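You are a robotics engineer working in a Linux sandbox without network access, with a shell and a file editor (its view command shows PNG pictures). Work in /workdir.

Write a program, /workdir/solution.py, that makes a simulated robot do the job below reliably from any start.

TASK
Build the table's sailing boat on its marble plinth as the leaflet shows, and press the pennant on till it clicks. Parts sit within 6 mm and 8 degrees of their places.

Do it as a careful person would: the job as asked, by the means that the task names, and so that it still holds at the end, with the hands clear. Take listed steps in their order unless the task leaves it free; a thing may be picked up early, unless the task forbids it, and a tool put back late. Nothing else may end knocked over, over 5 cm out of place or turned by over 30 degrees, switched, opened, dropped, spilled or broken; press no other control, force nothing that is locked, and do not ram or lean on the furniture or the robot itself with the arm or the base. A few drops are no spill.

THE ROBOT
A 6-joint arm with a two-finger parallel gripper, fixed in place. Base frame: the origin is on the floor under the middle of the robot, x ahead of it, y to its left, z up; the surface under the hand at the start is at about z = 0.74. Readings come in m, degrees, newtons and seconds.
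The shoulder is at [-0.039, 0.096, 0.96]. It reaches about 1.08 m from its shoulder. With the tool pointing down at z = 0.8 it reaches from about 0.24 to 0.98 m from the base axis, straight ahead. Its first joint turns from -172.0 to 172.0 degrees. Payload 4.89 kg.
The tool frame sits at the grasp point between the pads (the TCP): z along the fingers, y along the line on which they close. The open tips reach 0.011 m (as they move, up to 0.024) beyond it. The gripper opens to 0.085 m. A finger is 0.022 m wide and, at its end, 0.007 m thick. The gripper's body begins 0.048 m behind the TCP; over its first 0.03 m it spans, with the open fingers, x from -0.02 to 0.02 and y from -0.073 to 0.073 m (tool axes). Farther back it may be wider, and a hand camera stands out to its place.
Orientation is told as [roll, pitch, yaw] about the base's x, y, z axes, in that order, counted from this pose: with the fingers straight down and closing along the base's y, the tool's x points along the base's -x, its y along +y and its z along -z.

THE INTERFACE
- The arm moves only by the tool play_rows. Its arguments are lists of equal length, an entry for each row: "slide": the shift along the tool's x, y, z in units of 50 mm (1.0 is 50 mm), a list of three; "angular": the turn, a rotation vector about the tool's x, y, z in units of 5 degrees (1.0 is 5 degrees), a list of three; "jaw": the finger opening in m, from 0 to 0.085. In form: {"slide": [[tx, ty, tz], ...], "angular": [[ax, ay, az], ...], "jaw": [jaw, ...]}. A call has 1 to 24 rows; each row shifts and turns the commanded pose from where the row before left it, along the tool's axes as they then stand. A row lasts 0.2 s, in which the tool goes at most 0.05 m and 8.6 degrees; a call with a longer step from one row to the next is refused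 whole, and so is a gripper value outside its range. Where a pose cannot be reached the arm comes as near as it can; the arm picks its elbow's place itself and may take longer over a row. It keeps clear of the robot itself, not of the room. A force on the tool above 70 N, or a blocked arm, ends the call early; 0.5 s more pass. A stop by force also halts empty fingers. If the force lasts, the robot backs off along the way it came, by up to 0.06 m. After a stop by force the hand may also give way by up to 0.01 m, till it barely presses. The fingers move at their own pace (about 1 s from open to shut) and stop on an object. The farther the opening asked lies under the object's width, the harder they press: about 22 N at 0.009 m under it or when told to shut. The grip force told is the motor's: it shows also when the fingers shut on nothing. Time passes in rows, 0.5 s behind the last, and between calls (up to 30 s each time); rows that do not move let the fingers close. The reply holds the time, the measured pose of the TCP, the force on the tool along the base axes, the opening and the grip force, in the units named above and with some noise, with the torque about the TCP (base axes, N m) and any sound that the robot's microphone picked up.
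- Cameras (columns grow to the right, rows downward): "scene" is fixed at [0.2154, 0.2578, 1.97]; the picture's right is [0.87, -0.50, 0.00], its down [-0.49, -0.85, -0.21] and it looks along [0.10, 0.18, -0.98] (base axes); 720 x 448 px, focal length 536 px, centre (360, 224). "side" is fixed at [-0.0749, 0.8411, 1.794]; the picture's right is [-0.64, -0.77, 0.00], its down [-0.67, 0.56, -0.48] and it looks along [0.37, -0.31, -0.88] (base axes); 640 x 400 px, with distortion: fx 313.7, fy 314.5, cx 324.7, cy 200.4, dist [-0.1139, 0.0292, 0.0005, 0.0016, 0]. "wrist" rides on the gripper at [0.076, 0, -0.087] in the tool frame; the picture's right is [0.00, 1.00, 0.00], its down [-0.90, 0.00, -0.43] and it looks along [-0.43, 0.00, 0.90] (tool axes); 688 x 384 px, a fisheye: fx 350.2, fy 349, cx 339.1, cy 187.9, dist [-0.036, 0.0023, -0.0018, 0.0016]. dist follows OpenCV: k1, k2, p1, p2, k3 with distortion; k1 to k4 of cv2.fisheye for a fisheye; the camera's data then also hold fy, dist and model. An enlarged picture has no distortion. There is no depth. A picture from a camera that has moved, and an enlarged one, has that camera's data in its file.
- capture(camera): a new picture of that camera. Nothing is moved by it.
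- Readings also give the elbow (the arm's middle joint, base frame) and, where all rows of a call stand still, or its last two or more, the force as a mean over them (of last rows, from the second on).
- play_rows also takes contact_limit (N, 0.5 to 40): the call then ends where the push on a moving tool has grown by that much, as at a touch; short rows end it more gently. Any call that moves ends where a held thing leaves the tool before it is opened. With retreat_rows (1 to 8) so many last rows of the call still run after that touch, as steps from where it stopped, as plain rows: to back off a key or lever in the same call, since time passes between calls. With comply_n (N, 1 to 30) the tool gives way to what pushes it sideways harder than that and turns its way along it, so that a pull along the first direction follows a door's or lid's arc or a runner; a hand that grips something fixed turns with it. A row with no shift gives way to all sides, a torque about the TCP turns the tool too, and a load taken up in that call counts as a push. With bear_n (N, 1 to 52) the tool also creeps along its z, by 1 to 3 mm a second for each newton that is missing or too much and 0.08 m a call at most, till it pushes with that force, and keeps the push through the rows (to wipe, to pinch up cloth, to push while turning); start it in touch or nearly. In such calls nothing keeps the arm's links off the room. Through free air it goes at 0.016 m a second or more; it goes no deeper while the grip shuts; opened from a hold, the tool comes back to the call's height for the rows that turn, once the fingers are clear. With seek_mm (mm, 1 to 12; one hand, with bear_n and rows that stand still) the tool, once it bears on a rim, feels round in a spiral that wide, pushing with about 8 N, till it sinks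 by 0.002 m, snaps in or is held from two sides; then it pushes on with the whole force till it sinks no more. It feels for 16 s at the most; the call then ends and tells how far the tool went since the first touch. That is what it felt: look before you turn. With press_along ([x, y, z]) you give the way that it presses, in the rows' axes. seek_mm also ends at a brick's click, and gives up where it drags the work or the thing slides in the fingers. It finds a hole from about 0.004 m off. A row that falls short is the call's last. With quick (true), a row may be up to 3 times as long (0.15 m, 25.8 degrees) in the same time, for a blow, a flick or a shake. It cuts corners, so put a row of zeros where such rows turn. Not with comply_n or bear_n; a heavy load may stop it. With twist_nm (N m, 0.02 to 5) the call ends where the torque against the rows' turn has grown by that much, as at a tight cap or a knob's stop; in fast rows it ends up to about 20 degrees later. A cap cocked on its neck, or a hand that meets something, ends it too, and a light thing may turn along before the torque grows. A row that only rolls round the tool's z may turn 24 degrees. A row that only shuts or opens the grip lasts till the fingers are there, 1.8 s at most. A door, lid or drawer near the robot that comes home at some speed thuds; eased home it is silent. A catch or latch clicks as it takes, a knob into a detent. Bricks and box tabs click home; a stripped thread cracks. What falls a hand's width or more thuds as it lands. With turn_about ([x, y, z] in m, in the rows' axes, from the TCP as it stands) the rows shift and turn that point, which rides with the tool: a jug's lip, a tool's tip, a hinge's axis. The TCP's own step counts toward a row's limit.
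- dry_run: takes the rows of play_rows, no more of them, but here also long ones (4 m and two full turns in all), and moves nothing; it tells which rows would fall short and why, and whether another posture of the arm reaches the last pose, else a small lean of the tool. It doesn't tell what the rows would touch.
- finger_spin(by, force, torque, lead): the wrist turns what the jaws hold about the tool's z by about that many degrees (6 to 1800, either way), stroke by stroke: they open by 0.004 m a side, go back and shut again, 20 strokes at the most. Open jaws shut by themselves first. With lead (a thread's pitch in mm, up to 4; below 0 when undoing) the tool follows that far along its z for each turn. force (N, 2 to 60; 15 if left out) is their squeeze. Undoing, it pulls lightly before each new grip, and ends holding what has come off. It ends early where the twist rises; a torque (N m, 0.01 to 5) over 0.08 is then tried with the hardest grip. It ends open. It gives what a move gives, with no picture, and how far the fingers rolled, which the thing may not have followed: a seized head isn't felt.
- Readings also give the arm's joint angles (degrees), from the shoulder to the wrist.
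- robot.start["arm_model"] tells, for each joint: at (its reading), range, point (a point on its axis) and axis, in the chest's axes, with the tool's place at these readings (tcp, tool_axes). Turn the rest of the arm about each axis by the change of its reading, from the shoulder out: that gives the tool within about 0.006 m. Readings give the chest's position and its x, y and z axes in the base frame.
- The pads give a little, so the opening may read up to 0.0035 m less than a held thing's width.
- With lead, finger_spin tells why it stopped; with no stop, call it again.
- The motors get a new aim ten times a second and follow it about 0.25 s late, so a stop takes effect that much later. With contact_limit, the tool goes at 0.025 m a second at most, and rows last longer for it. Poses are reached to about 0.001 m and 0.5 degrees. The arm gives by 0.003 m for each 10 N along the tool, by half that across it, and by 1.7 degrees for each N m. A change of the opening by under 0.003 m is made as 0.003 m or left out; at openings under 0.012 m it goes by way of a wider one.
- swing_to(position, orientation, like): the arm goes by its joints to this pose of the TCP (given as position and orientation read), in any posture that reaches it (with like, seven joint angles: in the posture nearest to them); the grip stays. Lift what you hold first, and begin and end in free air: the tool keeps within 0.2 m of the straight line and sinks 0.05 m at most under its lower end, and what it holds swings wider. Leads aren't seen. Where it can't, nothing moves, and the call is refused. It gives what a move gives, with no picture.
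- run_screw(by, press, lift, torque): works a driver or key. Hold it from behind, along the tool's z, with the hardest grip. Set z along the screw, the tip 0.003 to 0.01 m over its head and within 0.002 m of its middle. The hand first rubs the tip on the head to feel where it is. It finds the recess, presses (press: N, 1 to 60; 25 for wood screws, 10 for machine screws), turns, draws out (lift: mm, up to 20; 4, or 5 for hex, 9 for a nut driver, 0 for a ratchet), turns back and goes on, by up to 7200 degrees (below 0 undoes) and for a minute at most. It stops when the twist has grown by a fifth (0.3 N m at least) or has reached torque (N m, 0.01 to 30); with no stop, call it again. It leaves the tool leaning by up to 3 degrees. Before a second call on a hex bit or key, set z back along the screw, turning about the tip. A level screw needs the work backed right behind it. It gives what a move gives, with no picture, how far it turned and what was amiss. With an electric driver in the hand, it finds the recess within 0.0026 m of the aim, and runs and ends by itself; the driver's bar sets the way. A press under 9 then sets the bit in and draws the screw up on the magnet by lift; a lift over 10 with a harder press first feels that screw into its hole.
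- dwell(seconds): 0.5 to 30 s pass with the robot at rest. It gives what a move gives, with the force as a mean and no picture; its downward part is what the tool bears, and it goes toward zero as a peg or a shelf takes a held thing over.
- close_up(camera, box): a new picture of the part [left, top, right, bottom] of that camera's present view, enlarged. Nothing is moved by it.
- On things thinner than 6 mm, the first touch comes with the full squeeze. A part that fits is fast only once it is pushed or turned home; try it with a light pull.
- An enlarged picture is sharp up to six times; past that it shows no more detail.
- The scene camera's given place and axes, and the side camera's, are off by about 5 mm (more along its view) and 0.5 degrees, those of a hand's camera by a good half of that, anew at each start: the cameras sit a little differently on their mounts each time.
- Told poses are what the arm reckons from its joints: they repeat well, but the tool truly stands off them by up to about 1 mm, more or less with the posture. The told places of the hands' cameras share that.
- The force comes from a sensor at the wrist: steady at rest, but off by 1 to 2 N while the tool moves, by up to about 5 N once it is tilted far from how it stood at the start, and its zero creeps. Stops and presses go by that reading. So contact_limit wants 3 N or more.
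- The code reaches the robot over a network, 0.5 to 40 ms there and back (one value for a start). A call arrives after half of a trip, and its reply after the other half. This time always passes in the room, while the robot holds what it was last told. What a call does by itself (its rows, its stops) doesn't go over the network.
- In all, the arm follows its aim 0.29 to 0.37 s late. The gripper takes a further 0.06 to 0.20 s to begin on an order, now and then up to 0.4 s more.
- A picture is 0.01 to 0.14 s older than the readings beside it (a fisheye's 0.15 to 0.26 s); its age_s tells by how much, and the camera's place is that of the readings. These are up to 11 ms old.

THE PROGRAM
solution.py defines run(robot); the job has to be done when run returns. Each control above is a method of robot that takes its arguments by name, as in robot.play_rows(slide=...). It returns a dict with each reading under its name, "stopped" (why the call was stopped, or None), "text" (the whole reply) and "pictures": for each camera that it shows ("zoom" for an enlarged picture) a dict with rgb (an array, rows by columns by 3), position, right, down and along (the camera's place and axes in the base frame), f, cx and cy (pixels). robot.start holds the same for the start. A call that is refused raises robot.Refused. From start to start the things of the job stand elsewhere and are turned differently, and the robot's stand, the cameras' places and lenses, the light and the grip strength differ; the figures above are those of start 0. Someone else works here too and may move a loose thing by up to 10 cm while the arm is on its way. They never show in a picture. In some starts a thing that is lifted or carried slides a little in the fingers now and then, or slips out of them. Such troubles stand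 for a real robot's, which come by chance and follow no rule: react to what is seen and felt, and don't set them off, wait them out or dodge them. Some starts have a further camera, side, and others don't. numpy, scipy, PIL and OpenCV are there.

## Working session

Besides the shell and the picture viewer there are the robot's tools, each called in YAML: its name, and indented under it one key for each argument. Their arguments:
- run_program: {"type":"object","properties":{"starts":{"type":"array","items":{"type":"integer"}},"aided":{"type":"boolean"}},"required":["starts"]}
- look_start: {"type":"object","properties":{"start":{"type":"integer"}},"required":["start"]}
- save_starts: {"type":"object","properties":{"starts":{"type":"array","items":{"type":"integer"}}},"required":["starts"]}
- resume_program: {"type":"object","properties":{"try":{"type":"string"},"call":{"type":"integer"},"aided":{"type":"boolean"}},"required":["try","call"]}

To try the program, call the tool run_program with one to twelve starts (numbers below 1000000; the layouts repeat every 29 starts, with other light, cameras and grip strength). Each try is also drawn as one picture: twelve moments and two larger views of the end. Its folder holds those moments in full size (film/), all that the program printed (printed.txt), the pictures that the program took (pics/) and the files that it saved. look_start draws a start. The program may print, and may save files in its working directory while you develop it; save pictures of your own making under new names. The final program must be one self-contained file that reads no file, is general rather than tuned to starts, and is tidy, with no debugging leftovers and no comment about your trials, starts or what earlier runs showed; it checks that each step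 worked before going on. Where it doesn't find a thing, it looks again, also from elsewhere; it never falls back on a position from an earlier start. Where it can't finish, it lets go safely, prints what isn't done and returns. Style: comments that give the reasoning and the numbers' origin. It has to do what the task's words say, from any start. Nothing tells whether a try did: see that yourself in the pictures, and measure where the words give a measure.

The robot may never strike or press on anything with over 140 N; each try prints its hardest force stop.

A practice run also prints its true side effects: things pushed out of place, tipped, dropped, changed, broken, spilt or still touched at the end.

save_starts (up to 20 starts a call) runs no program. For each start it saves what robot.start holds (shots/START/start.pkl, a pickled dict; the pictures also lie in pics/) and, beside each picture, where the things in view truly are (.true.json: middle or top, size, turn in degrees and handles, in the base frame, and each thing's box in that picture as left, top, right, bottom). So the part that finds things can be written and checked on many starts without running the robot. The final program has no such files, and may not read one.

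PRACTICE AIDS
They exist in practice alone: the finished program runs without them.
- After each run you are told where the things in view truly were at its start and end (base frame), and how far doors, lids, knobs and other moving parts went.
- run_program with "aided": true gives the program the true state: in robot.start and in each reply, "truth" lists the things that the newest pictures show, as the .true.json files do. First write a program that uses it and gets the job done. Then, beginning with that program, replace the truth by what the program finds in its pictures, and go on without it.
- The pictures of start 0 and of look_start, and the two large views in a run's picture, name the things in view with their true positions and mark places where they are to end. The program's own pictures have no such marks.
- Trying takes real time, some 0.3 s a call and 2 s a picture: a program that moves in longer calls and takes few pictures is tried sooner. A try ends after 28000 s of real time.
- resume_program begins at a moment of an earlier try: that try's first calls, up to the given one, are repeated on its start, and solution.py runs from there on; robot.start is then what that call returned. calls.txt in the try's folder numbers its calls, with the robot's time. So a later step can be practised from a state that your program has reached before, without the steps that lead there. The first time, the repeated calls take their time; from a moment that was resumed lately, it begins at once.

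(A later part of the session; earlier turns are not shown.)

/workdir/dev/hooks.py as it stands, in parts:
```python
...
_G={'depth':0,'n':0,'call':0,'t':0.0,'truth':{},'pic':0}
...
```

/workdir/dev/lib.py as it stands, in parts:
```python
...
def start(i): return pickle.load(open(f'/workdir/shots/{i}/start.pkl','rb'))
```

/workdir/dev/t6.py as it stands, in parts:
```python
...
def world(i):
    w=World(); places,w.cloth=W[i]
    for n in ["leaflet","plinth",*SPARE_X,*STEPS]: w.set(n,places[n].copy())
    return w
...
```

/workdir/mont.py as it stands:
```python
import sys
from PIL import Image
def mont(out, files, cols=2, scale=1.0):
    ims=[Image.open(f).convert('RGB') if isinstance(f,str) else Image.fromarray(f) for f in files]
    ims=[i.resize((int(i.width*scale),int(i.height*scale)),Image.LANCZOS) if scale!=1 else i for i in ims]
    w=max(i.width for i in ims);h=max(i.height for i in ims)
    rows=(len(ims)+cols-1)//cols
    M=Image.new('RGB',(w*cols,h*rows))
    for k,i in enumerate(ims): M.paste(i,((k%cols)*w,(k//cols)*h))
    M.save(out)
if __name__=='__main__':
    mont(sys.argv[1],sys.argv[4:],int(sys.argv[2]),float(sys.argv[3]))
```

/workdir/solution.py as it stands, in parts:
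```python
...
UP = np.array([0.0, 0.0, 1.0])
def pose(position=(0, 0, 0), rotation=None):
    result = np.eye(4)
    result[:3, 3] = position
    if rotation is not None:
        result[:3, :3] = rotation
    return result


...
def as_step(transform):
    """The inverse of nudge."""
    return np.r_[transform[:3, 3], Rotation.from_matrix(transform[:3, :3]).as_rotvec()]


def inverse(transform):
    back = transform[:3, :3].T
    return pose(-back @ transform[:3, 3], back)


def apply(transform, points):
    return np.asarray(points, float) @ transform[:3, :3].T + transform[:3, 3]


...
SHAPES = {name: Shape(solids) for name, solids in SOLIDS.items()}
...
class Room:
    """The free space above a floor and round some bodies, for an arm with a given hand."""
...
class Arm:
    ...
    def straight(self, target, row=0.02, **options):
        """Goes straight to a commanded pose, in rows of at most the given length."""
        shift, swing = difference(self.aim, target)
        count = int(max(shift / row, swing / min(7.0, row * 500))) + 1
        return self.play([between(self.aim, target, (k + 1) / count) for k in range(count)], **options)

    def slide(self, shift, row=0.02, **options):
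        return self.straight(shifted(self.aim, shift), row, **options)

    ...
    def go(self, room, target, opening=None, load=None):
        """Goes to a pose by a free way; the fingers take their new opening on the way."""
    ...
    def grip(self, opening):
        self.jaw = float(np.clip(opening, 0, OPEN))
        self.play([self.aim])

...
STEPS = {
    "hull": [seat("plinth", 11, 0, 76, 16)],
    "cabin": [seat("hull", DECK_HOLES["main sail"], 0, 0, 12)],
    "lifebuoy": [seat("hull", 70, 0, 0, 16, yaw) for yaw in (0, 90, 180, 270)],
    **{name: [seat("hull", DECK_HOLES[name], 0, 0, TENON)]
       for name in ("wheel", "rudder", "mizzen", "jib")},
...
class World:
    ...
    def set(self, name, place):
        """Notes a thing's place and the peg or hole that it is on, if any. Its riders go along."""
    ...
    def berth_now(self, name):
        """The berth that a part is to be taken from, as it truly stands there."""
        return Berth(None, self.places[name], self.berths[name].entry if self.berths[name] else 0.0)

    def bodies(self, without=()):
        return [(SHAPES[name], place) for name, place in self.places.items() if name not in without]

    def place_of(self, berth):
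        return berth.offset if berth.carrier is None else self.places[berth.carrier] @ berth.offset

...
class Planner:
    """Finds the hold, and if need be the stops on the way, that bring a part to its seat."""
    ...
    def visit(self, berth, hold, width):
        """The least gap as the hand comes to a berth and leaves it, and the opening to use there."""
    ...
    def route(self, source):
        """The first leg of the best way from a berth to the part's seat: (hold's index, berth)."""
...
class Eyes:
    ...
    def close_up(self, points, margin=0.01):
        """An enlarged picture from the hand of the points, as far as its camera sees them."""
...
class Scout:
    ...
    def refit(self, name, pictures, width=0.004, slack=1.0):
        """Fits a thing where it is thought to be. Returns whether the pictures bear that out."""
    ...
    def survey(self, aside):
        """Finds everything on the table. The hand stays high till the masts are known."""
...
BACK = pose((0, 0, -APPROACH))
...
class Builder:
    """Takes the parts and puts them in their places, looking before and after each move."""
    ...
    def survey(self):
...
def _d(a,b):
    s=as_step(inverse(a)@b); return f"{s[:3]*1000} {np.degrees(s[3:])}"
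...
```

```bash
cd /workdir && cat src/75_scout.py src/80_builder.py
```

```text
# --------------------------------------------------------------------------- finding things

GOOD_FIT = 0.45       # true fits bear out 0.6 to 0.95 of an outline, false ones under 0.35
PRESENT = 0.15        # a thing scores 0.25 to 0.75 where it is, and under 0.15 elsewhere
LOOSE_PARTS = ("hull", "cabin", "lifebuoy", "rudder", "wheel")


def yaw_step(shape):
    return 6 if shape.radius > 0.08 else 15


def eye_heading(picture):
    """The heading in which the hand's camera looked."""
    return heading(picture.camera) - 90


class Scout:
    """Finds the things, and keeps their places in the world up to date."""

    def __init__(self, eyes):
        self.eyes, self.arm, self.world = eyes, eyes.arm, eyes.world

    def company(self, name):
        """A thing's shape with all that rides on it, and the other bodies."""
        return self.world.assembly(name), self.world.bodies(self.world.family(name))

    def candidates(self, picture, name, count=3):
        """The likeliest places of a thing in a wide picture, the best one first."""
        shape, others = self.company(name)
        evidence = Evidence(picture, others, shape.radius, picture.eye[2] - TABLE)
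        found = []
        for pixel in evidence.spots(shape, 6):
            x, y, _ = evidence.picture.at_height([pixel], apply(RESTS[name][0], shape.middle)[2] + TABLE)[0]
            found += evidence.search(shape, RESTS[name], np.array([x, y, TABLE]), 0.6 * shape.radius,
                                     yaw_step(shape))
        if shape.radius < 0.08:
            return leading(found, shape, count, apart=180)
        fits = [fit([picture], shape, place, spreads((10, 10, 0.1), (0.01, 0.01, 5)), others, 0.016)
                for place in leading(found, shape, count)]
        fits.sort(key=lambda pair: -pair[1] - evidence.presence(shape, pair[0])[0])
        return [place for place, _ in fits]

    def best_fit(self, pictures, evidences, shape, others, found, spread):
        """Fits the leading guesses; returns the best place, or None if none of them is borne out."""
        best = 0.0, None
        for guess in leading(found, shape, 5):
            place, quality = fit(pictures, shape, guess, spread, others, min(0.012, shape.radius / 6))
            presence = np.mean([evidence.presence(shape, place)[0] for evidence in evidences])
            if quality > GOOD_FIT and presence > PRESENT and quality + presence > best[0]:
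                best = quality + presence, place
        return best[1]

    def identify(self, name, guess, floor=TABLE):
        """Looks at a likely place from close by, and finds out whether and how the thing lies there."""
        shape, others = self.company(name)
        self.world.set(name, guess)
        points, spot = apply(guess, shape.cloud), apply(guess, shape.middle)
        pictures = [self.eyes.view(points, others, 0.03, floor=floor)]
        evidences = [Evidence(pictures[0], others, shape.radius, np.linalg.norm(spot - pictures[0].eye))]
        found = evidences[0].search(shape, RESTS[name], np.r_[spot[:2], TABLE], 0.03, yaw_step(shape))
        place = self.best_fit(pictures, evidences, shape, others, found, spreads((5, 5, 0.3), (1, 1, 8)))
        if place is None and name in STEPS and evidences[0].shows_paint(shape):
            # It may lean on something or lie on it; a second side tells how high it is.
            pictures.append(self.eyes.view(points, others, 0.04, eye_heading(pictures[0]) + 120, 15, floor))
            evidences.append(Evidence(pictures[1], others, shape.radius,
                                      np.linalg.norm(spot - pictures[1].eye)))
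            found = search_in_space(evidences, shape, spot + 0.015 * UP, 0.04)
            place = self.best_fit(pictures, evidences, shape, others, found, spreads(6, 15))
        if place is not None:
            self.world.set(name, place)
        return place is not None

    def wide_pictures(self):
        """Ever new pictures of the table: with the arm on either side, then from the hand."""
        for aside in self.eyes.aside_poses():
            self.arm.go(Room(self.world.bodies()), aside, OPEN)
            yield self.eyes.overview()
        for x, y in product((0, -0.3, 0.3), (0, -0.2, 0.2)):
            patch = apply(self.world.places["plinth"], box((x - 0.13, x + 0.13), (y - 0.1, y + 0.1), (0,)))
            yield self.eyes.view(patch, self.world.bodies(), 0.04)

    def find(self, name, first=()):
        """Looks for a thing in the given pictures, then in new ones, till it has been identified."""
        tried = []
        for picture in chain(first, self.wide_pictures()):
            for guess in self.candidates(picture, name):
                spot = apply(guess, SHAPES[name].middle)
                if sum(np.linalg.norm(spot - other) < 0.015 for other in tried) < 2:
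                    tried.append(spot)
                    if self.identify(name, guess):
                        return
        raise Hopeless(f"the {name} is nowhere to be seen")

    def refit(self, name, pictures, width=0.004, slack=1.0):
        """Fits a thing where it is thought to be. Returns whether the pictures bear that out."""
        place = self.world.places[name]
        if self.world.berths[name] and name != "hull":        # it can only rock about its peg or hole
            spread, frame = spreads((0.7, 0.7, 1.5 * slack), (1.5, 2, 2)), place
        else:
            spread, frame = spreads((2, 2, 0.5 * slack), (0.5, 0.5, 3)), None
        place, quality = fit(pictures, SHAPES[name], place, spread, self.world.bodies([name]), width, frame)
        if quality > GOOD_FIT:
            self.world.set(name, place)
        return quality > GOOD_FIT

    def measure(self, name, turns, width=0.004, slack=1.0):
        """Refits a thing in new views, whose headings are counted from the bow."""
        place, others = self.world.places[name], self.world.bodies([name])
        points = apply(place, SHAPES[name].cloud)
        pictures = [self.eyes.view(points, others, 0.012, heading(place) + yaw, 15) for yaw in turns]
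        return self.refit(name, pictures, width, slack)

    def refresh(self):
        """Checks in an overview that nothing has been moved, and finds what has."""
        picture = self.eyes.overview()
        evidence = Evidence(picture, [(SHAPES["leaflet"], self.world.places["leaflet"])], 0.02, 1.0)
        for name in [name for name, berth in self.world.berths.items() if not berth and name != "leaflet"]:
            shape, others = self.company(name)
            place = self.world.places[name]
            score, seen = evidence.presence(shape, place)
            seen *= in_sight(picture.eye, some(apply(place, shape.cloud)), others)
            if seen > 0.7 and score < PRESENT:
                self.find(name, [picture])

    def look_into_block(self, guess):
        """Tells which block stands at a place, and which way round, by the parts that it holds."""
        plain = SHAPES["sail block"]
        others = self.world.bodies(SPARE_X)
        room_taken = apply(guess, box(*zip(plain.low, (*plain.high[:2], SKY - TABLE))))
        across = min((heading(guess) + yaw for yaw in (90, 270)),
                     key=lambda yaw: -turn("z", yaw)[:2, 0] @ guess[:2, 3])
        picture = self.eyes.view(room_taken, [], 0.02, across, 15, SKY)
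        distance = np.linalg.norm(guess[:3, 3] - picture.eye)
        found = Evidence(picture, others, plain.radius, distance).search(
            plain, RESTS["sail block"], guess[:3, 3], 0.04, 6)
        place, _ = fit([picture], plain, leading(found, plain, 1)[0],
                       spreads((8, 8, 0.3), (0.1, 0.1, 5)), others, 0.012)
        evidence = Evidence(picture, [*others, (plain, place)], 0.05, distance)

        def merit(block, turned):
            return np.mean([evidence.presence(SHAPES[part], turned @ berth.offset, 4)[0]
                            for part, berth in STOWED.items() if berth.carrier == block])

        block, place = max(product(SPARE_X, (place, place @ turn("z", 180))), key=lambda pair: merit(*pair))
        if merit(block, place) < PRESENT:
            raise Trouble("a block is not where the overview showed it")
        return block, place, picture

    def calibrate_wrist(self):
        """Finds how the hand's camera sits, and the plinth's exact place, from four sides."""
        shape, others = self.company("plinth")
        place = self.world.places["plinth"]
        pictures = [self.eyes.view(apply(place, shape.cloud), others, 0.015, heading(place) + yaw, lean)
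                    for yaw, lean in ((60, 15), (120, -15), (240, 15), (300, -15))]
        # The task gives about 3 mm and 0.3 degrees for the camera, and 1 mm for the arm.
        self.eyes.wrist_fix, place, quality = calibrate(
            pictures, [(shape, place)], spreads(3, 0.4), spreads((6, 6, 0.5), (0.05, 0.05, 2)))
        if quality < GOOD_FIT:
            raise Trouble("the views of the plinth do not agree")
        # The name plate and the thick peg tell the bow from the stern.
        either = [fit(pictures, shape, turned, spreads(0.2, 0.05), others, 0.001)
                  for turned in (place, place @ turn("z", 180))]
        self.world.set("plinth", max(either, key=lambda pair: pair[1])[0])

    def survey(self, aside):
        """Finds everything on the table. The hand stays high till the masts are known."""
        world, eyes = self.world, self.eyes
        self.arm.go(Room(world.bodies(), SKY), aside, OPEN)
        world.places.clear()
        world.berths.clear()
        eyes.scene_camera = None
        overview = eyes.overview()
        for name in ("leaflet", "plinth", *SPARE_X, "hull"):
            world.set(name, self.candidates(overview, name)[0])
        rough = dict(world.places)

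        blocks = {block: rest for block, *rest in (self.look_into_block(rough[one]) for one in SPARE_X)}
        if len(blocks) < 2:
            raise Trouble("the two blocks cannot be told apart")
        for block, (place, _) in blocks.items():
            world.set(block, place)
        for part, berth in STOWED.items():
            world.set(part, world.place_of(berth))
        if not self.identify("plinth", rough["plinth"]):
            raise Trouble("the plinth is not where the overview showed it")
        self.calibrate_wrist()
        for block, (_, picture) in blocks.items():
            picture.camera = picture.mount @ eyes.wrist_fix
            for name in world.family(block):
                self.refit(name, [picture], 0.008)

        # The plinth and the blocks are now known well enough to tell how the scene camera hangs.
        anchors = [(SHAPES[name], world.places[name]) for name in ("plinth", *SPARE_X)]
        overview.mount = shifted(overview.mount, (world.places["plinth"] - rough["plinth"])[:3, 3])
        calibrate([overview], anchors, spreads(15, 0.7))
        eyes.scene_camera = overview.camera
        for name in ("leaflet", "hull"):
            world.set(name, self.candidates(overview, name)[0])
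        for name in LOOSE_PARTS[1:]:
            world.set(name, self.candidates(overview, name)[0])
        for name in LOOSE_PARTS:
            self.find(name, [overview])


# --------------------------------------------------------------------------- building

BACK = pose((0, 0, -APPROACH))
HOVER = 0.012         # the part's lowest point is this far over its peg or hole for the last look
# Where to try next, in mm, if a part that seems well aimed lands on the rim. The chamfers take
# up about 1.2 mm, so these cover twice that.
NUDGES = [(0, 0), (0, 0), (1, 0), (-1, 0), (0, 1), (0, -1), (2, 0), (-2, 0)]


class Builder:
    """Takes the parts and puts them in their places, looking before and after each move."""

    def __init__(self, robot):
        self.arm, self.world = Arm(robot), World()
        self.eyes = Eyes(self.arm, self.world)
        self.scout = Scout(self.eyes)
        self.hold = None          # the tool's pose in the frame of the part that it holds
        self.target = None        # the berth that this part is going to

    def held_place(self):
        return self.arm.tool @ inverse(self.hold)

    def check_held(self, name):
        if self.arm.width < 0.0012:       # the thinnest piece of the kit is a 2 mm flag
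            raise Trouble(f"the {name} has slipped out of the fingers")

    def carry_to(self, name, tool):
        load = apply(inverse(self.hold), SHAPES[name].cloud)
        self.arm.go(Room(self.world.bodies()), tool, load=load)
        self.check_held(name)

    def pick(self, name):
        """Takes a part in a hold that suits its next berth, and lifts it clear."""
        arm, world = self.arm, self.world
        planner, source = Planner(world, name), world.berth_now(name)
        index, self.target = planner.route(source)
        hold, width = planner.tools[index], planner.widths[index]
        arm.go(Room(world.bodies()), source.offset @ hold @ BACK, planner.visit(source, hold, width)[1])

        # Someone may have moved the part while the arm was on its way.
        picture = self.eyes.close_up(apply(source.offset, SHAPES[name].cloud))
        if not self.scout.refit(name, [picture]):
            if not self.scout.identify(name, source.offset):
                self.scout.find(name)
            raise Trouble(f"the {name} was not as it had been seen")
        source = world.berth_now(name)
        if not Planner(world, name).serves(source, hold, width):
            raise Trouble(f"the {name} needs another hold")

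        tool = source.offset @ hold
        arm.straight(tool @ BACK)
        stopped = (arm.straight(tool @ pose((0, 0, -0.012)), 0.005, contact_limit=5)
                   or arm.straight(tool, 0.002, contact_limit=5))
        if not stopped:
            arm.reach(tool)
        elif difference(arm.tool, tool)[0] < 0.002:       # the tips have brushed the table
            arm.slide(0.001 * UP)
        else:
            self.let_go(arm.jaw)
            raise Trouble(f"the fingers met something on the way to the {name}")
        arm.grip(0)
        if abs(arm.width - width) > 0.0045:       # the pads give by up to 3.5 mm
            self.let_go(openings(width)[0])
            raise Trouble(f"the fingers did not close on the {name}")
        self.hold = hold
        world.forget(name)
        if arm.slide((source.entry + 0.02) * UP, 0.005):
            raise Trouble(f"the {name} did not come free")

    def let_go(self, opening):
        """Opens the fingers and draws them back along the way that they came."""
        self.arm.grip(opening)
        self.hold = None
        self.arm.straight(self.arm.aim @ BACK, 0.008)

    def fit_in_hand(self, name, picture, start, spread, width):
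        """The hold that a picture shows, found from a guess, and how well the picture bears it out."""
        tool = self.arm.tool
        place, quality = fit([picture], SHAPES[name], tool @ inverse(start), spread,
                             self.world.bodies(), width, tool @ pose((0, 0, 0.012)))
        return inverse(place) @ tool, quality

    def show(self, name):
        """Holds the part against the green cloth near its berth, and measures how it is held."""
        bodies = self.world.bodies()
        room = Room(bodies)
        load = apply(inverse(self.hold), SHAPES[name].cloud)
        hover = shifted(self.world.place_of(self.target) @ self.hold, (self.target.entry + HOVER) * UP)
        best = np.inf, self.arm.aim
        for up, out, yaw in product((0.02, 0.06, 0.12), (0, 0.05, 0.1, 0.15), range(0, 360, 45)):
            tool = shifted(hover, out * turn("z", yaw)[:3, 0] + up * UP)
            joints = joints_for(tool)
            if up + out < best[0] and joints is not None:
                eye = apply(tool, CAMERA[:3, 3])
                backed = np.mean(trace(eye, unit(apply(tool, some(load, 100)) - eye), bodies)[1] >= 0)
                cost = up + out + np.sqrt(backed)
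                if cost < best[0] and room.gap(joints, self.arm.width, load) > 0.015:
                    best = cost, tool
        self.carry_to(name, best[1])
        picture = self.eyes.close_up(apply(self.held_place(), SHAPES[name].cloud))

        # Between the pads a part can slide, and swing about the line on which they close.
        spread = spreads((3, 0.4, 3), (1.5, 5, 3))
        hold, quality = self.fit_in_hand(name, picture, self.hold, spread, 0.004)
        if quality < 0.6:
            pads = pose((0, 0, 0.012))
            down = self.arm.tool[:3, :3].T @ -UP * (1, 0, 1)
            for swing, sunk in product((0, -15, 15, -35, 35), (0, 0.008)):
                start = self.hold @ inverse(pose(sunk * down) @ pads @ turn("y", swing) @ inverse(pads))
                other = self.fit_in_hand(name, picture, start, 2 * spread, 0.008)
                hold, quality = max((hold, quality), other, key=lambda pair: pair[1])
        if quality > GOOD_FIT:
            self.hold = hold
        return quality > GOOD_FIT

    def take_aim(self, name):
        """Looks at the part and its berth in one picture. Returns whether the hold is unchanged."""
        world, berth = self.world, self.target
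        self.carry_to(name, shifted(world.place_of(berth) @ self.hold, (berth.entry + HOVER) * UP))
        cloud = SHAPES[name].cloud
        foot = cloud[cloud[:, 2] < SHAPES[name].low[2] + 0.04] if berth.carrier else cloud
        picture = self.eyes.close_up(np.vstack([apply(self.held_place(), foot),
                                                apply(world.place_of(berth), (0, 0, 0))]), 0.025)
        hold, quality = self.fit_in_hand(name, picture, self.hold, spreads((0.5, 0.2, 0.5), 0.5), 0.002)
        slid = np.linalg.norm(apply(inverse(hold), foot) - apply(inverse(self.hold), foot), axis=1).max()
        if quality < GOOD_FIT or slid > 0.0015:
            return False
        self.hold = hold
        if berth.carrier:
            place = world.places[berth.carrier]
            rocks = berth.carrier in WITH_TENON
            others = [*world.bodies([berth.carrier]), (SHAPES[name], self.held_place())]
            place, quality = fit([picture], SHAPES[berth.carrier], place,
                                 spreads(0.5, 0.5 if rocks else (0.05, 0.05, 0.15)), others, 0.003,
                                 place if rocks else None)
            if quality > GOOD_FIT:
                world.set(berth.carrier, place)
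        return True

    def lower(self, name, nudge_mm):
        """Lowers the part by feel. Returns whether it is down, or deep enough to drop the rest."""
        arm, berth = self.arm, self.target
        place = self.world.place_of(berth)
        axis = place[:3, 2] if berth.carrier else UP
        tool = place @ pose(np.r_[nudge_mm, 0] / 1000) @ self.hold
        room_below = box_heights(tool, arm.width).min() - Planner(self.world, name).floor(berth)
        lowest = max(-0.0015, 0.0007 - room_below)

        def height():
            return (arm.tool - tool)[:3, 3] @ axis

        def press_to(level, row, limit):
            return arm.slide((level - height()) * axis, row, contact_limit=limit)

        arm.reach(shifted(tool, (berth.entry + 0.003) * axis), 0.004)
        # A stop comes 0.25 s late, so 1 mm rows add only some 4 N to the limit.
        stopped = press_to(max(berth.entry - 0.004, lowest), 0.001, 3.5)
        if berth.carrier and height() < berth.entry - 0.002:
            stopped = press_to(lowest + 0.004, 0.002, 10) or press_to(lowest, 0.001, 6)
        self.check_held(name)
        if stopped:
            arm.slide(0.0005 * axis)
        return height() < max(lowest + 0.004, berth.entry / 2)

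    def press_till_click(self, name):
        """Pushes the pennant home, 1.5 mm or 5 N at a time."""
        axis = self.world.place_of(self.target)[:3, 2]
        for _ in range(12):
            self.arm.slide(-0.0015 * axis, 0.001)
            if self.arm.clicks:
                break
            if self.arm.reply["contact_force"][2] > 34:
                break
        self.arm.straight(self.arm.tool, 0.002)

    def put(self, name):
        """Brings the held part to its berth, or to another if it has slid too far in the fingers."""
        arm, world = self.arm, self.world
        self.check_held(name)
        shown, nudges = False, iter(NUDGES)
        for _ in range(14):
            if not shown:
                if not self.show(name):
                    break
                planner = Planner(world, name)
                if not planner.serves(self.target, self.hold, arm.width):
                    self.target = planner.fallback(self.hold, arm.width)
                    if self.target is None:
                        break
            shown = self.take_aim(name)
            if not shown:
                continue
            nudge_mm = next(nudges, None)
            if nudge_mm is None:
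                break
            if self.lower(name, nudge_mm):
                if self.target in STEPS["pennant"]:
                    self.press_till_click(name)
                return self.release(name)
            arm.straight(shifted(arm.aim, HOVER * UP), 0.003)
        self.lay_down(name)

    def release(self, name):
        """Lets go of a part at its berth, and looks how it has come to stand."""
        opening = Planner(self.world, name).visit(self.target, self.hold, self.arm.width)[1]
        self.let_go(opening or openings(self.arm.width)[1])
        place = self.world.place_of(self.target)
        self.world.set(name, place)
        picture = self.eyes.close_up(apply(place, SHAPES[name].cloud))
        if not (self.scout.refit(name, [picture], slack=2) or self.scout.measure(name, (90, 210), 0.008, 4)
                or self.scout.identify(name, place)):
            self.world.forget(name)
            raise Trouble(f"the {name} did not stay where it was put")

    def lay_down(self, name):
        """Lays a part whose hold is unknown or useless on a free spot, by feel."""
        arm, radius = self.arm, SHAPES[name].radius
        spot = self.world.free_spot(name)
        level = tipping(arm.aim[:3, 2], -UP) @ pose(rotation=arm.aim[:3, :3])
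        load = apply(inverse(self.hold), SHAPES[name].cloud)
        hangs = 0.024 - min(0.0, apply(level, load)[:, 2].min())
        self.carry_to(name, shifted(level, spot + (hangs + radius / 2) * UP))
        arm.straight(shifted(level, spot + (finger_reach(arm.width) + 0.002) * UP), 0.002, contact_limit=3.5)
        self.let_go(OPEN)
        if not self.scout.identify(name, pose(spot) @ RESTS[name][0]):
            self.world.forget(name)

    def build(self, name):
        """Does one step of the leaflet, looking again and trying anew when something goes wrong."""
        for _ in range(14):
            try:
                if self.hold is None:
                    if name not in self.world.places:
                        self.scout.find(name)
                    if self.world.seated(name):
                        return
                    self.scout.refresh()
                    self.pick(name)
                self.put(name)
                if name == "hull" and self.world.seated(name):        # all else is aimed from it
                    self.scout.measure(name, (60, 240))
            except Trouble as trouble:
                print(f"Trying again, as {trouble}.")
                if self.hold is not None and self.arm.width < 0.0012:
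                    self.hold = None
        raise Hopeless(f"the {name} would not go in its place")

    def survey(self):
        self.eyes.overview(self.arm.robot.start["pictures"]["scene"])
        for aside in 2 * self.eyes.aside_poses():
            try:
                return self.scout.survey(aside)
            except Trouble as trouble:
                print(f"Looking again, as {trouble}.")
        raise Hopeless("the kit cannot be made out")


def run(robot):
    builder = Builder(robot)
    builder.survey()
    for name in STEPS:
        builder.build(name)
    builder.arm.go(Room(builder.world.bodies()), builder.eyes.aside_poses()[0])
```

```bash
cd /workdir && cat dev/hooks.py build.sh; ls runs/013_start0 | head -30; ls runs/013_start0/pics | sed -n '55,75p'
```

```text
# ---- development hooks (not part of the final program)
import time as _time, pickle as _pickle, traceback as _tb
np.set_printoptions(precision=2, suppress=True, linewidth=200)
_NAMES={'boat hull':'hull','blue cabin':'cabin','red lifebuoy':'lifebuoy','steering wheel':'wheel','boat rudder':'rudder','blue mizzen sail':'mizzen','orange jib sail':'jib','white main sail':'main sail','red pennant':'pennant','marble plinth':'plinth'}
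_G={'depth':0,'n':0,'call':0,'t':0.0,'truth':{},'pic':0}
def _log(*a): print(f"[{_G['call']:3d} {_G['t']:5.0f}]"+' '*_G['depth'],*a,flush=True)
def _name(shape): return next((n for n,s in SHAPES.items() if s is shape),'assembly')
def _d(a,b):
    s=as_step(inverse(a)@b); return f"{s[:3]*1000} {np.degrees(s[3:])}"
class _Robot:
    def __init__(s,r): s.r=r; s.start=r.start; s.Refused=r.Refused
    def __getattr__(s,k):
        def f(**kw):
            r=getattr(s.r,k)(**kw); _G['call']+=1; _G['t']=r.get('time',_G['t'])
            if k in('capture','close_up'): _G['pic']+=1
            for t in r.get('truth',[]): _G['truth'][_NAMES.get(t['name'],t['name'])]=t
            if k in('play_rows','dwell'):
                extra=[l for l in r['text'].split('\n') if not l.startswith(('time','position','orientation','contact_force','wrist_torque','grip_','joint','elbow','chest'))and l.strip()]
                if r['stopped'] or 'contact_limit' in kw or 'bear_n' in kw or any('sound' in l or 'hear' in l or 'click' in l or 'thud' in l for l in extra) or np.abs(r['contact_force']).max()>4:
                    _log('.',len(kw.get('jaw',[])),kw.get('contact_limit',''),np.array(r['position'])*1000,'F',r['contact_force'],'w',r['grip_width'],' '.join(extra)[:150])
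            return r
        return f
_fit=fit
def fit(pictures,shape,place,spread,others=(),width=0.004,frame=None):
    new,q=_fit(pictures,shape,place,spread,others,width,frame); n=_name(shape)
    t=_G['truth'].get(n); e='' if t is None else f" err {(apply(new,shape.middle)-t['centre'])*1000}"
    _G['n']+=1; _log(f"fit#{_G['n']} {n} q={q:.2f} moved {_d(place,new)}{e}")
    ims=[]
    for p in pictures:
        im=np.ascontiguousarray(p.rgb.astype(np.uint8)); o=Outline(p,shape,new,[*others,*p.hand]).search(.0006)
        ok=(np.abs(o.misfit(new))<np.maximum(.0004,o.scale))&(o.weight>.3) if len(o.points) else []
        for px,g,f in zip(o.pixels,ok,o.faint): cv2.circle(im,tuple(np.round(px*8).astype(int)),8,(0,255,255) if f else (0,0,255) if g else (255,0,255),-1,cv2.LINE_AA,3)
        ims.append(im)
    cv2.imwrite(f"f{_G['n']:03d}_{n.replace(' ','')}.jpg",np.hstack(ims)[...,::-1],[1,85])
    return new,q
_calibrate=calibrate
def calibrate(pictures,bodies,*a):
    r=_calibrate(pictures,bodies,*a); _log('calibrate',_d(np.eye(4),r[0]),'body',_d(bodies[0][1],r[1]),round(r[2],2)); return r
def _wrap(cls,k):
    f=getattr(cls,k)
    def g(s,*a,**kw):
        _log(k,*[x for x in a if isinstance(x,(str,tuple,float))]); _G['depth']+=1; t=_time.process_time()
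        try: r=f(s,*a,**kw)
        finally: _G['depth']-=1
        if isinstance(r,(bool,np.bool_)): _log(k,'->',r)
        if k=='route':
            h=s.tools[r[0]]; _log('route ->',r[1].carrier,'w',s.widths[r[0]],'tcp',h[:3,3]*1000,'z',h[:3,2],f'{_time.process_time()-t:.1f}s')
        if k in('build','survey') and cls is Builder:
            _pickle.dump((s.world.places,s.world.cloth,s.eyes.wrist_fix,s.eyes.scene_camera,s.eyes.table_pixels,_G['call']),open(f"state_{a[0].replace(' ','') if a else 'survey'}.pkl",'wb'))
            if a: _log('DONE',a[0],_d(s.world.place_of(s.world.berths[a[0]]),s.world.places[a[0]]),f'cpu {_time.process_time():.0f} pics',_G['pic'])
        return r
    setattr(cls,k,g)
for _c,_ks in ((Builder,'pick show take_aim lower press_till_click release lay_down build survey'),(Scout,'identify find measure refresh look_into_block calibrate_wrist'),(Planner,'route fallback')):
    for _k in _ks.split():
        if hasattr(_c,_k): _wrap(_c,_k)
_play=Arm.play
def _pl(s,poses,**kw):
    d=difference(s.aim,poses[0])
    if d[0]>.05 or d[1]>8.6: _log('LONG FIRST ROW',d,s.joints,s.aim[:3,3],poses[0][:3,3])
    r=_play(s,poses,**kw); d=difference(s.aim,s.tool)
    if d[0]>.002 or d[1]>1: _log('aim off',np.array(d)*(1000,1),s.joints)
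    return r
Arm.play=_pl
_presence=Evidence.presence
def _pres(s,shape,place,reach=1):
    r=_presence(s,shape,place,reach); _G.setdefault('pres',[]).append(f"{_name(shape)[:4]} {r[0]:.2f}/{r[1]:.1f}"); return r
Evidence.presence=_pres
_log0=_log
def _log(*a):
    if _G.get('pres'): _log0('presence',', '.join(_G.pop('pres')))
    _log0(*a)
_run=run
def run(robot):
    if RESUME:
        places,cloth,wf,sc,tp,_G['call']=_pickle.loads(RESUME)
        def survey(s):
            s.world.cloth,s.eyes.wrist_fix,s.eyes.scene_camera,s.eyes.table_pixels=cloth,wf,sc,tp
            for n in ['leaflet','plinth',*SPARE_X,*STEPS]:
                if n in places: s.world.set(n,places[n])
        Builder.survey=survey
    try: _run(_Robot(robot))
    except Exception: _tb.print_exc(file=__import__('sys').stdout)
    _log('end cpu',_time.process_time(),'pics',_G['pic'])
#!/bin/bash
# build.sh            -> final solution.py
# build.sh dev [state.pkl] -> with logging hooks (and a resumed world)
cd /workdir
cat src/*.py > solution.py
if [ "$1" = dev ]; then
  cat dev/hooks.py >> solution.py
  if [ -n "$2" ]; then python -c "import pickle,sys;b=open('$2','rb').read();print('RESUME =',b);print('resume at call',pickle.loads(b)[-1],file=sys.stderr)" >> solution.py; else echo "RESUME = None" >> solution.py; fi
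fi
python -c "import solution"
calls.txt
f001_leaflet.jpg
f002_leaflet.jpg
f003_leaflet.jpg
f004_plinth.jpg
f005_plinth.jpg
f006_plinth.jpg
f007_sailblock.jpg
f008_sailblock.jpg
f009_sailblock.jpg
f010_fittingsblock.jpg
f011_fittingsblock.jpg
f012_fittingsblock.jpg
f013_hull.jpg
f014_hull.jpg
f015_hull.jpg
f016_sailblock.jpg
f017_sailblock.jpg
f018_plinth.jpg
f019_plinth.jpg
f020_plinth.jpg
f021_plinth.jpg
f022_plinth.jpg
f023_plinth.jpg
f024_plinth.jpg
f025_fittingsblock.jpg
f026_jib.jpg
f027_pennant.jpg
f028_sailblock.jpg
f029_mizzen.jpg
135_zoom.json
135_zoom.png
136_scene.json
136_scene.png
140_zoom.json
140_zoom.png
154_zoom.json
154_zoom.png
157_zoom.json
157_zoom.png
169_zoom.json
169_zoom.png
170_scene.json
170_scene.png
173_zoom.json
173_zoom.png
188_zoom.json
188_zoom.png
191_zoom.json
191_zoom.png
204_zoom.json
```

```bash
cd /workdir && sed -n '315,335p' runs/013_start0/calls.txt | cut -c1-400; python mont.py v/a.png 3 0.6 runs/013_start0/f132_mizzen.jpg runs/013_start0/f133_mizzen.jpg runs/013_start0/f131_rudder.jpg; ls runs/013_start0/film
```

```text
315 482.8 s capture
316 487.0 s play_rows
317 488.0 s dwell
318 488.0 s close_up
319 489.0 s play_rows
320 491.2 s play_rows
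321 493.2 s play_rows
322 494.1 s play_rows
323 494.9 s play_rows
324 495.8 s play_rows
325 497.0 s play_rows
326 499.4 s play_rows
327 500.9 s play_rows
328 501.9 s dwell
329 501.9 s close_up
330 505.3 s play_rows
331 510.3 s play_rows
332 512.1 s play_rows
333 514.2 s play_rows
334 515.4 s play_rows
335 516.4 s dwell
00_0s.png
01_41s.png
02_109s.png
03_160s.png
04_220s.png
05_312s.png
06_401s.png
07_538s.png
08_546s.png
09_550s.png
10_554s.png
11_556s.png
```

View /workdir/v/a.png

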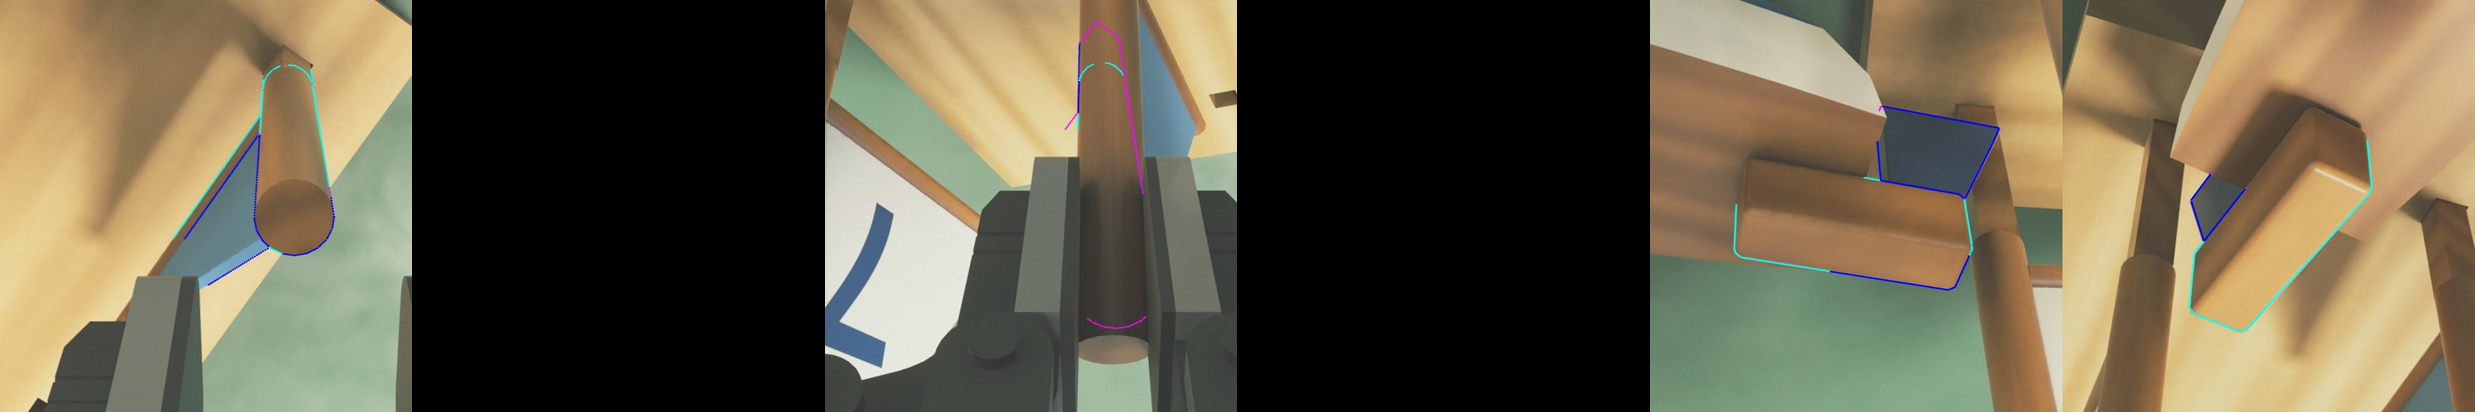

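```bash
cd /workdir
cat > dev/exp2.py <<'E'

def _run(robot):
    b=Builder(robot); b.survey(); arm,world=b.arm,b.world
    def feel(tag,zero=None):
        r=arm.reply=robot.dwell(seconds=0.6); 
        key=[k for k in r if 'mean' in k]
        f=np.r_[r[key[0]] if key else r['contact_force'],r['wrist_torque']]
        d=f if zero is None else f-zero
        print(f'   {tag:14s} F {d[:3]} T(mNm) {d[3:]*1000} off {(arm.tool-arm.aim)[:3,3]*1000} ang {np.degrees(as_step(inverse(arm.aim)@arm.tool)[3:])} w {arm.width}', key if zero is None else '')
        return f
    for name in ('mizzen','main sail'):
        planner,source=Planner(world,name),world.berth_now(name)
        world.set('hull',world.place_of(STEPS['hull'][0]))
        index,_=planner.route(source); hold,width=planner.tools[index],planner.widths[index]
        op=planner.visit(source,hold,width)[1]
        arm.go(Room(world.bodies()),source.offset@hold@BACK,op)
        pic=b.eyes.close_up(apply(source.offset,SHAPES[name].cloud)); b.scout.refit(name,[pic])
        lean=world.places[name]; up=world.place_of(world.berths[name])
        print('lean vs upright',_d(up,lean),'hold',hold)
        for tag,place in (('leaning',lean),('upright',up),('upright+y1',up@pose((0,.001,0))),('upright-y1',up@pose((0,-.001,0)))):
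            print(name,tag)
            arm.straight(place@hold@pose((0,0,-.01)),.005); arm.straight(place@hold,.002)
            z=feel('open'); feel('again',z)
            arm.grip(0); feel('gripped',z)
            for k in range(3):
                arm.slide(.001*UP,.001); feel(f'up {k+1}',z)
            arm.slide(.003*UP,.001); feel('up 6',z)
            arm.slide(-.006*UP,.001); feel('down',z)
            arm.grip(op); feel('opened',z)
        arm.straight(arm.aim@BACK,.01)
E
./build.sh dev runs/013_start0/state_survey.pkl && cat dev/exp2.py >> solution.py
```

```text
resume at call 41
```

resume_program:
  try: "013_start0"
  call: 41
  aided: true

```text
start 0: the program ran to its end; ended at 102 s after 2 calls; force stops 0; side effects: none; picture: runs/014_start0/film.png
truly, at the start (base frame, m): boat hull middle [0.327, 0.724, 0.771], turned 126.0 degrees; blue cabin middle [0.787, 0.045, 0.75], turned -19.0 degrees; red lifebuoy middle [0.023, 0.821, 0.745], turned -62.0 degrees; steering wheel middle [0.055, 0.67, 0.748], turned 14.0 degrees; boat rudder middle [0.67, 0.378, 0.746], turned -53.0 degrees; blue mizzen sail middle [0.242, 0.52, 0.816], turned -34.0 degrees; orange jib sail middle [0.656, 0.205, 0.83], turned -33.0 degrees; white main sail middle [0.265, 0.589, 0.846], turned -34.0 degrees; red pennant middle [0.647, 0.128, 0.781], turned -33.0 degrees; sail block middle [0.238, 0.565, 0.755], turned -34.0 degrees; marble plinth middle [0.428, 0.428, 0.763], turned -45.0 degrees
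truly, at the end (base frame, m): boat hull middle [0.327, 0.724, 0.771], turned 126.0 degrees; blue cabin middle [0.787, 0.045, 0.75], turned -19.0 degrees; red lifebuoy middle [0.023, 0.821, 0.745], turned -62.0 degrees; steering wheel middle [0.055, 0.67, 0.748], turned 14.0 degrees; boat rudder middle [0.67, 0.378, 0.746], turned -53.0 degrees; blue mizzen sail middle [0.242, 0.52, 0.816], turned -34.0 degrees; orange jib sail middle [0.656, 0.205, 0.83], turned -33.0 degrees; white main sail middle [0.265, 0.589, 0.846], turned -34.0 degrees; red pennant middle [0.647, 0.128, 0.781], turned -33.0 degrees; sail block middle [0.238, 0.565, 0.755], turned -34.0 degrees; marble plinth middle [0.428, 0.428, 0.763], turned -45.0 degrees
[ 41     0] route
[ 41     0] route -> hull w 0.011 tcp [ -1.85  -1.29 114.8 ] z [ 0.14  0.1  -0.98] 1.0s
Traceback (most recent call last):
  File "solution.py", line 2093, in run
    try: _run(_Robot(robot))
         ~~~~^^^^^^^^^^^^^^^
  File "solution.py", line 2113, in _run
    pic=b.eyes.close_up(apply(source.offset,SHAPES[name].cloud)); b.scout.refit(name,[pic])
  File "solution.py", line 1498, in close_up
    lens = self.arm.robot.start["pictures"]["wrist"]
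           ~~~~~~~~~~~~~~~~~~~~~~~~~~~~~~~~^^^^^^^^^
KeyError: 'wrist'
[ 43   102] end cpu 1.561303815 pics 0
```

```bash
cd /workdir && python - <<'E'
p='dev/hooks.py'; s=open(p).read()
s=s.replace("""        Builder.survey=survey
""","""        Builder.survey=survey
        if 'wrist' not in robot.start.get('pictures',{}): robot.start.setdefault('pictures',{})['wrist']=robot.capture(camera='wrist')['pictures']['wrist']; _G['call']+=1
""")
open(p,'w').write(s)
E
./build.sh dev runs/013_start0/state_survey.pkl && cat dev/exp2.py >> solution.py
```

```text
resume at call 41
```

resume_program:
  try: "013_start0"
  call: 41
  aided: true

```text
start 0: the program ran to its end; ended at 291 s after 154 calls; force stops 0; side effects: none; picture: runs/015_start0/film.png
truly, at the start (base frame, m): boat hull middle [0.327, 0.724, 0.771], turned 126.0 degrees; blue cabin middle [0.787, 0.045, 0.75], turned -19.0 degrees; red lifebuoy middle [0.023, 0.821, 0.745], turned -62.0 degrees; steering wheel middle [0.055, 0.67, 0.748], turned 14.0 degrees; boat rudder middle [0.67, 0.378, 0.746], turned -53.0 degrees; blue mizzen sail middle [0.242, 0.52, 0.816], turned -34.0 degrees; orange jib sail middle [0.656, 0.205, 0.83], turned -33.0 degrees; white main sail middle [0.265, 0.589, 0.846], turned -34.0 degrees; red pennant middle [0.647, 0.128, 0.781], turned -33.0 degrees; sail block middle [0.238, 0.565, 0.755], turned -34.0 degrees; marble plinth middle [0.428, 0.428, 0.763], turned -45.0 degrees
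truly, at the end (base frame, m): boat hull middle [0.327, 0.724, 0.771], turned 126.0 degrees; blue cabin middle [0.787, 0.045, 0.75], turned -19.0 degrees; red lifebuoy middle [0.023, 0.821, 0.745], turned -62.0 degrees; steering wheel middle [0.055, 0.67, 0.748], turned 14.0 degrees; boat rudder middle [0.67, 0.378, 0.746], turned -53.0 degrees; blue mizzen sail middle [0.239, 0.52, 0.815], turned -33.0 degrees; orange jib sail middle [0.656, 0.205, 0.83], turned -33.0 degrees; white main sail middle [0.262, 0.59, 0.846], turned -33.0 degrees; red pennant middle [0.647, 0.128, 0.781], turned -33.0 degrees; sail block middle [0.236, 0.566, 0.755], turned -33.0 degrees; marble plinth middle [0.428, 0.428, 0.763], turned -45.0 degrees; leaflet middle [0.704, 0.646, 0.873], turned -49.0 degrees
1] T(mNm) [-70.   0.  10.] off [0.61 0.4  1.06] ang [-0.25 -0.06 -0.35] w 0.0108 
   opened         F [-0.26  0.06 -0.18] T(mNm) [-30. -60.   0.] off [ 0.51  0.7  -0.44] ang [-0.25 -0.06 -0.35] w 0.0228 
main sail upright+y1
   open           F [-0.03 -0.48  0.69] T(mNm) [ 60. -40.  20.] off [ 0.55  0.58 -0.24] ang [-0.25 -0.06 -0.35] w 0.0228 ['mean force']
   again          F [-0.01 -0.02 -0.04] T(mNm) [-30. -10. -20.] off [ 0.55  0.58 -0.34] ang [-0.25 -0.06 -0.35] w 0.0228 
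   gripped        F [-0.16 -0.09  0.04] T(mNm) [-10.  40.   0.] off [ 0.45  0.48 -0.24] ang [-0.15 -0.06 -0.35] w 0.0108 
   up 1           F [-0.11 -0.08 -0.05] T(mNm) [-50.  70.   0.] off [ 0.55  0.58 -0.44] ang [-0.15 -0.06 -0.35] w 0.0108 
   up 2           F [-0.2  -0.08 -0.27] T(mNm) [-20.  70. -10.] off [ 0.35  0.28 -0.54] ang [-0.15 -0.06 -0.35] w 0.0108 
   up 3           F [-0.15 -0.08 -0.56] T(mNm) [-50.  70. -10.] off [ 0.55  0.48 -0.64] ang [-0.15 -0.06 -0.35] w 0.0108 
   up 6           F [ 0.    0.04 -0.97] T(mNm) [-70.  60. -10.] off [ 0.45  0.38 -0.64] ang [-0.25 -0.06 -0.35] w 0.0108 
   down           F [-0.28 -0.09  1.45] T(mNm) [-70.  30. -10.] off [ 0.25  0.48 -0.34] ang [-0.25 -0.06 -0.35] w 0.0108 
   opened         F [-0.27  0.2  -0.18] T(mNm) [-70. -10. -10.] off [ 0.25  0.38 -1.54] ang [-0.25 -0.06 -0.35] w 0.0228 
main sail upright-y1
   open           F [-0.12 -0.32  0.47] T(mNm) [20.  0. 20.] off [ 0.48  0.12 -1.04] ang [-0.25 -0.06 -0.35] w 0.0228 ['mean force']
   again          F [-0.03 -0.1  -0.01] T(mNm) [ 70. -60.   0.] off [ 0.48  0.12 -1.04] ang [-0.25 -0.06 -0.35] w 0.0228 
   gripped        F [-0.05  0.06  0.09] T(mNm) [ 20. -20.   0.] off [ 0.48  0.22 -1.04] ang [-0.25 -0.06 -0.35] w 0.0108 
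   up 1           F [-0.16 -0.07  0.12] T(mNm) [ 30. -30. -10.] off [ 0.38  0.02 -1.24] ang [-0.25 -0.06 -0.35] w 0.0108 
   up 2           F [-0.14  0.04  0.04] T(mNm) [  0. -30. -10.] off [ 0.48  0.12 -1.44] ang [-0.25 -0.06 -0.35] w 0.0108 
   up 3           F [-0.18  0.12 -0.3 ] T(mNm) [ 20. -90. -10.] off [ 0.58  0.12 -1.44] ang [-0.25 -0.06 -0.35] w 0.0108 
   up 6           F [ 0.02  0.16 -0.5 ] T(mNm) [ 40. -40.   0.] off [ 0.48 -0.08 -1.74] ang [-0.25 -0.06 -0.35] w 0.0108 
   down           F [0.14 0.25 1.04] T(mNm) [ 80. -30.   0.] off [ 0.68  0.52 -1.24] ang [-0.25 -0.06 -0.35] w 0.0108 
   opened         F [0.02 0.16 0.24] T(mNm) [-10. -30.   0.] off [ 0.68  0.52 -1.24] ang [-0.25 -0.06 -0.35] w 0.0228 
[195   291] end cpu 2.293296496 pics 2
```

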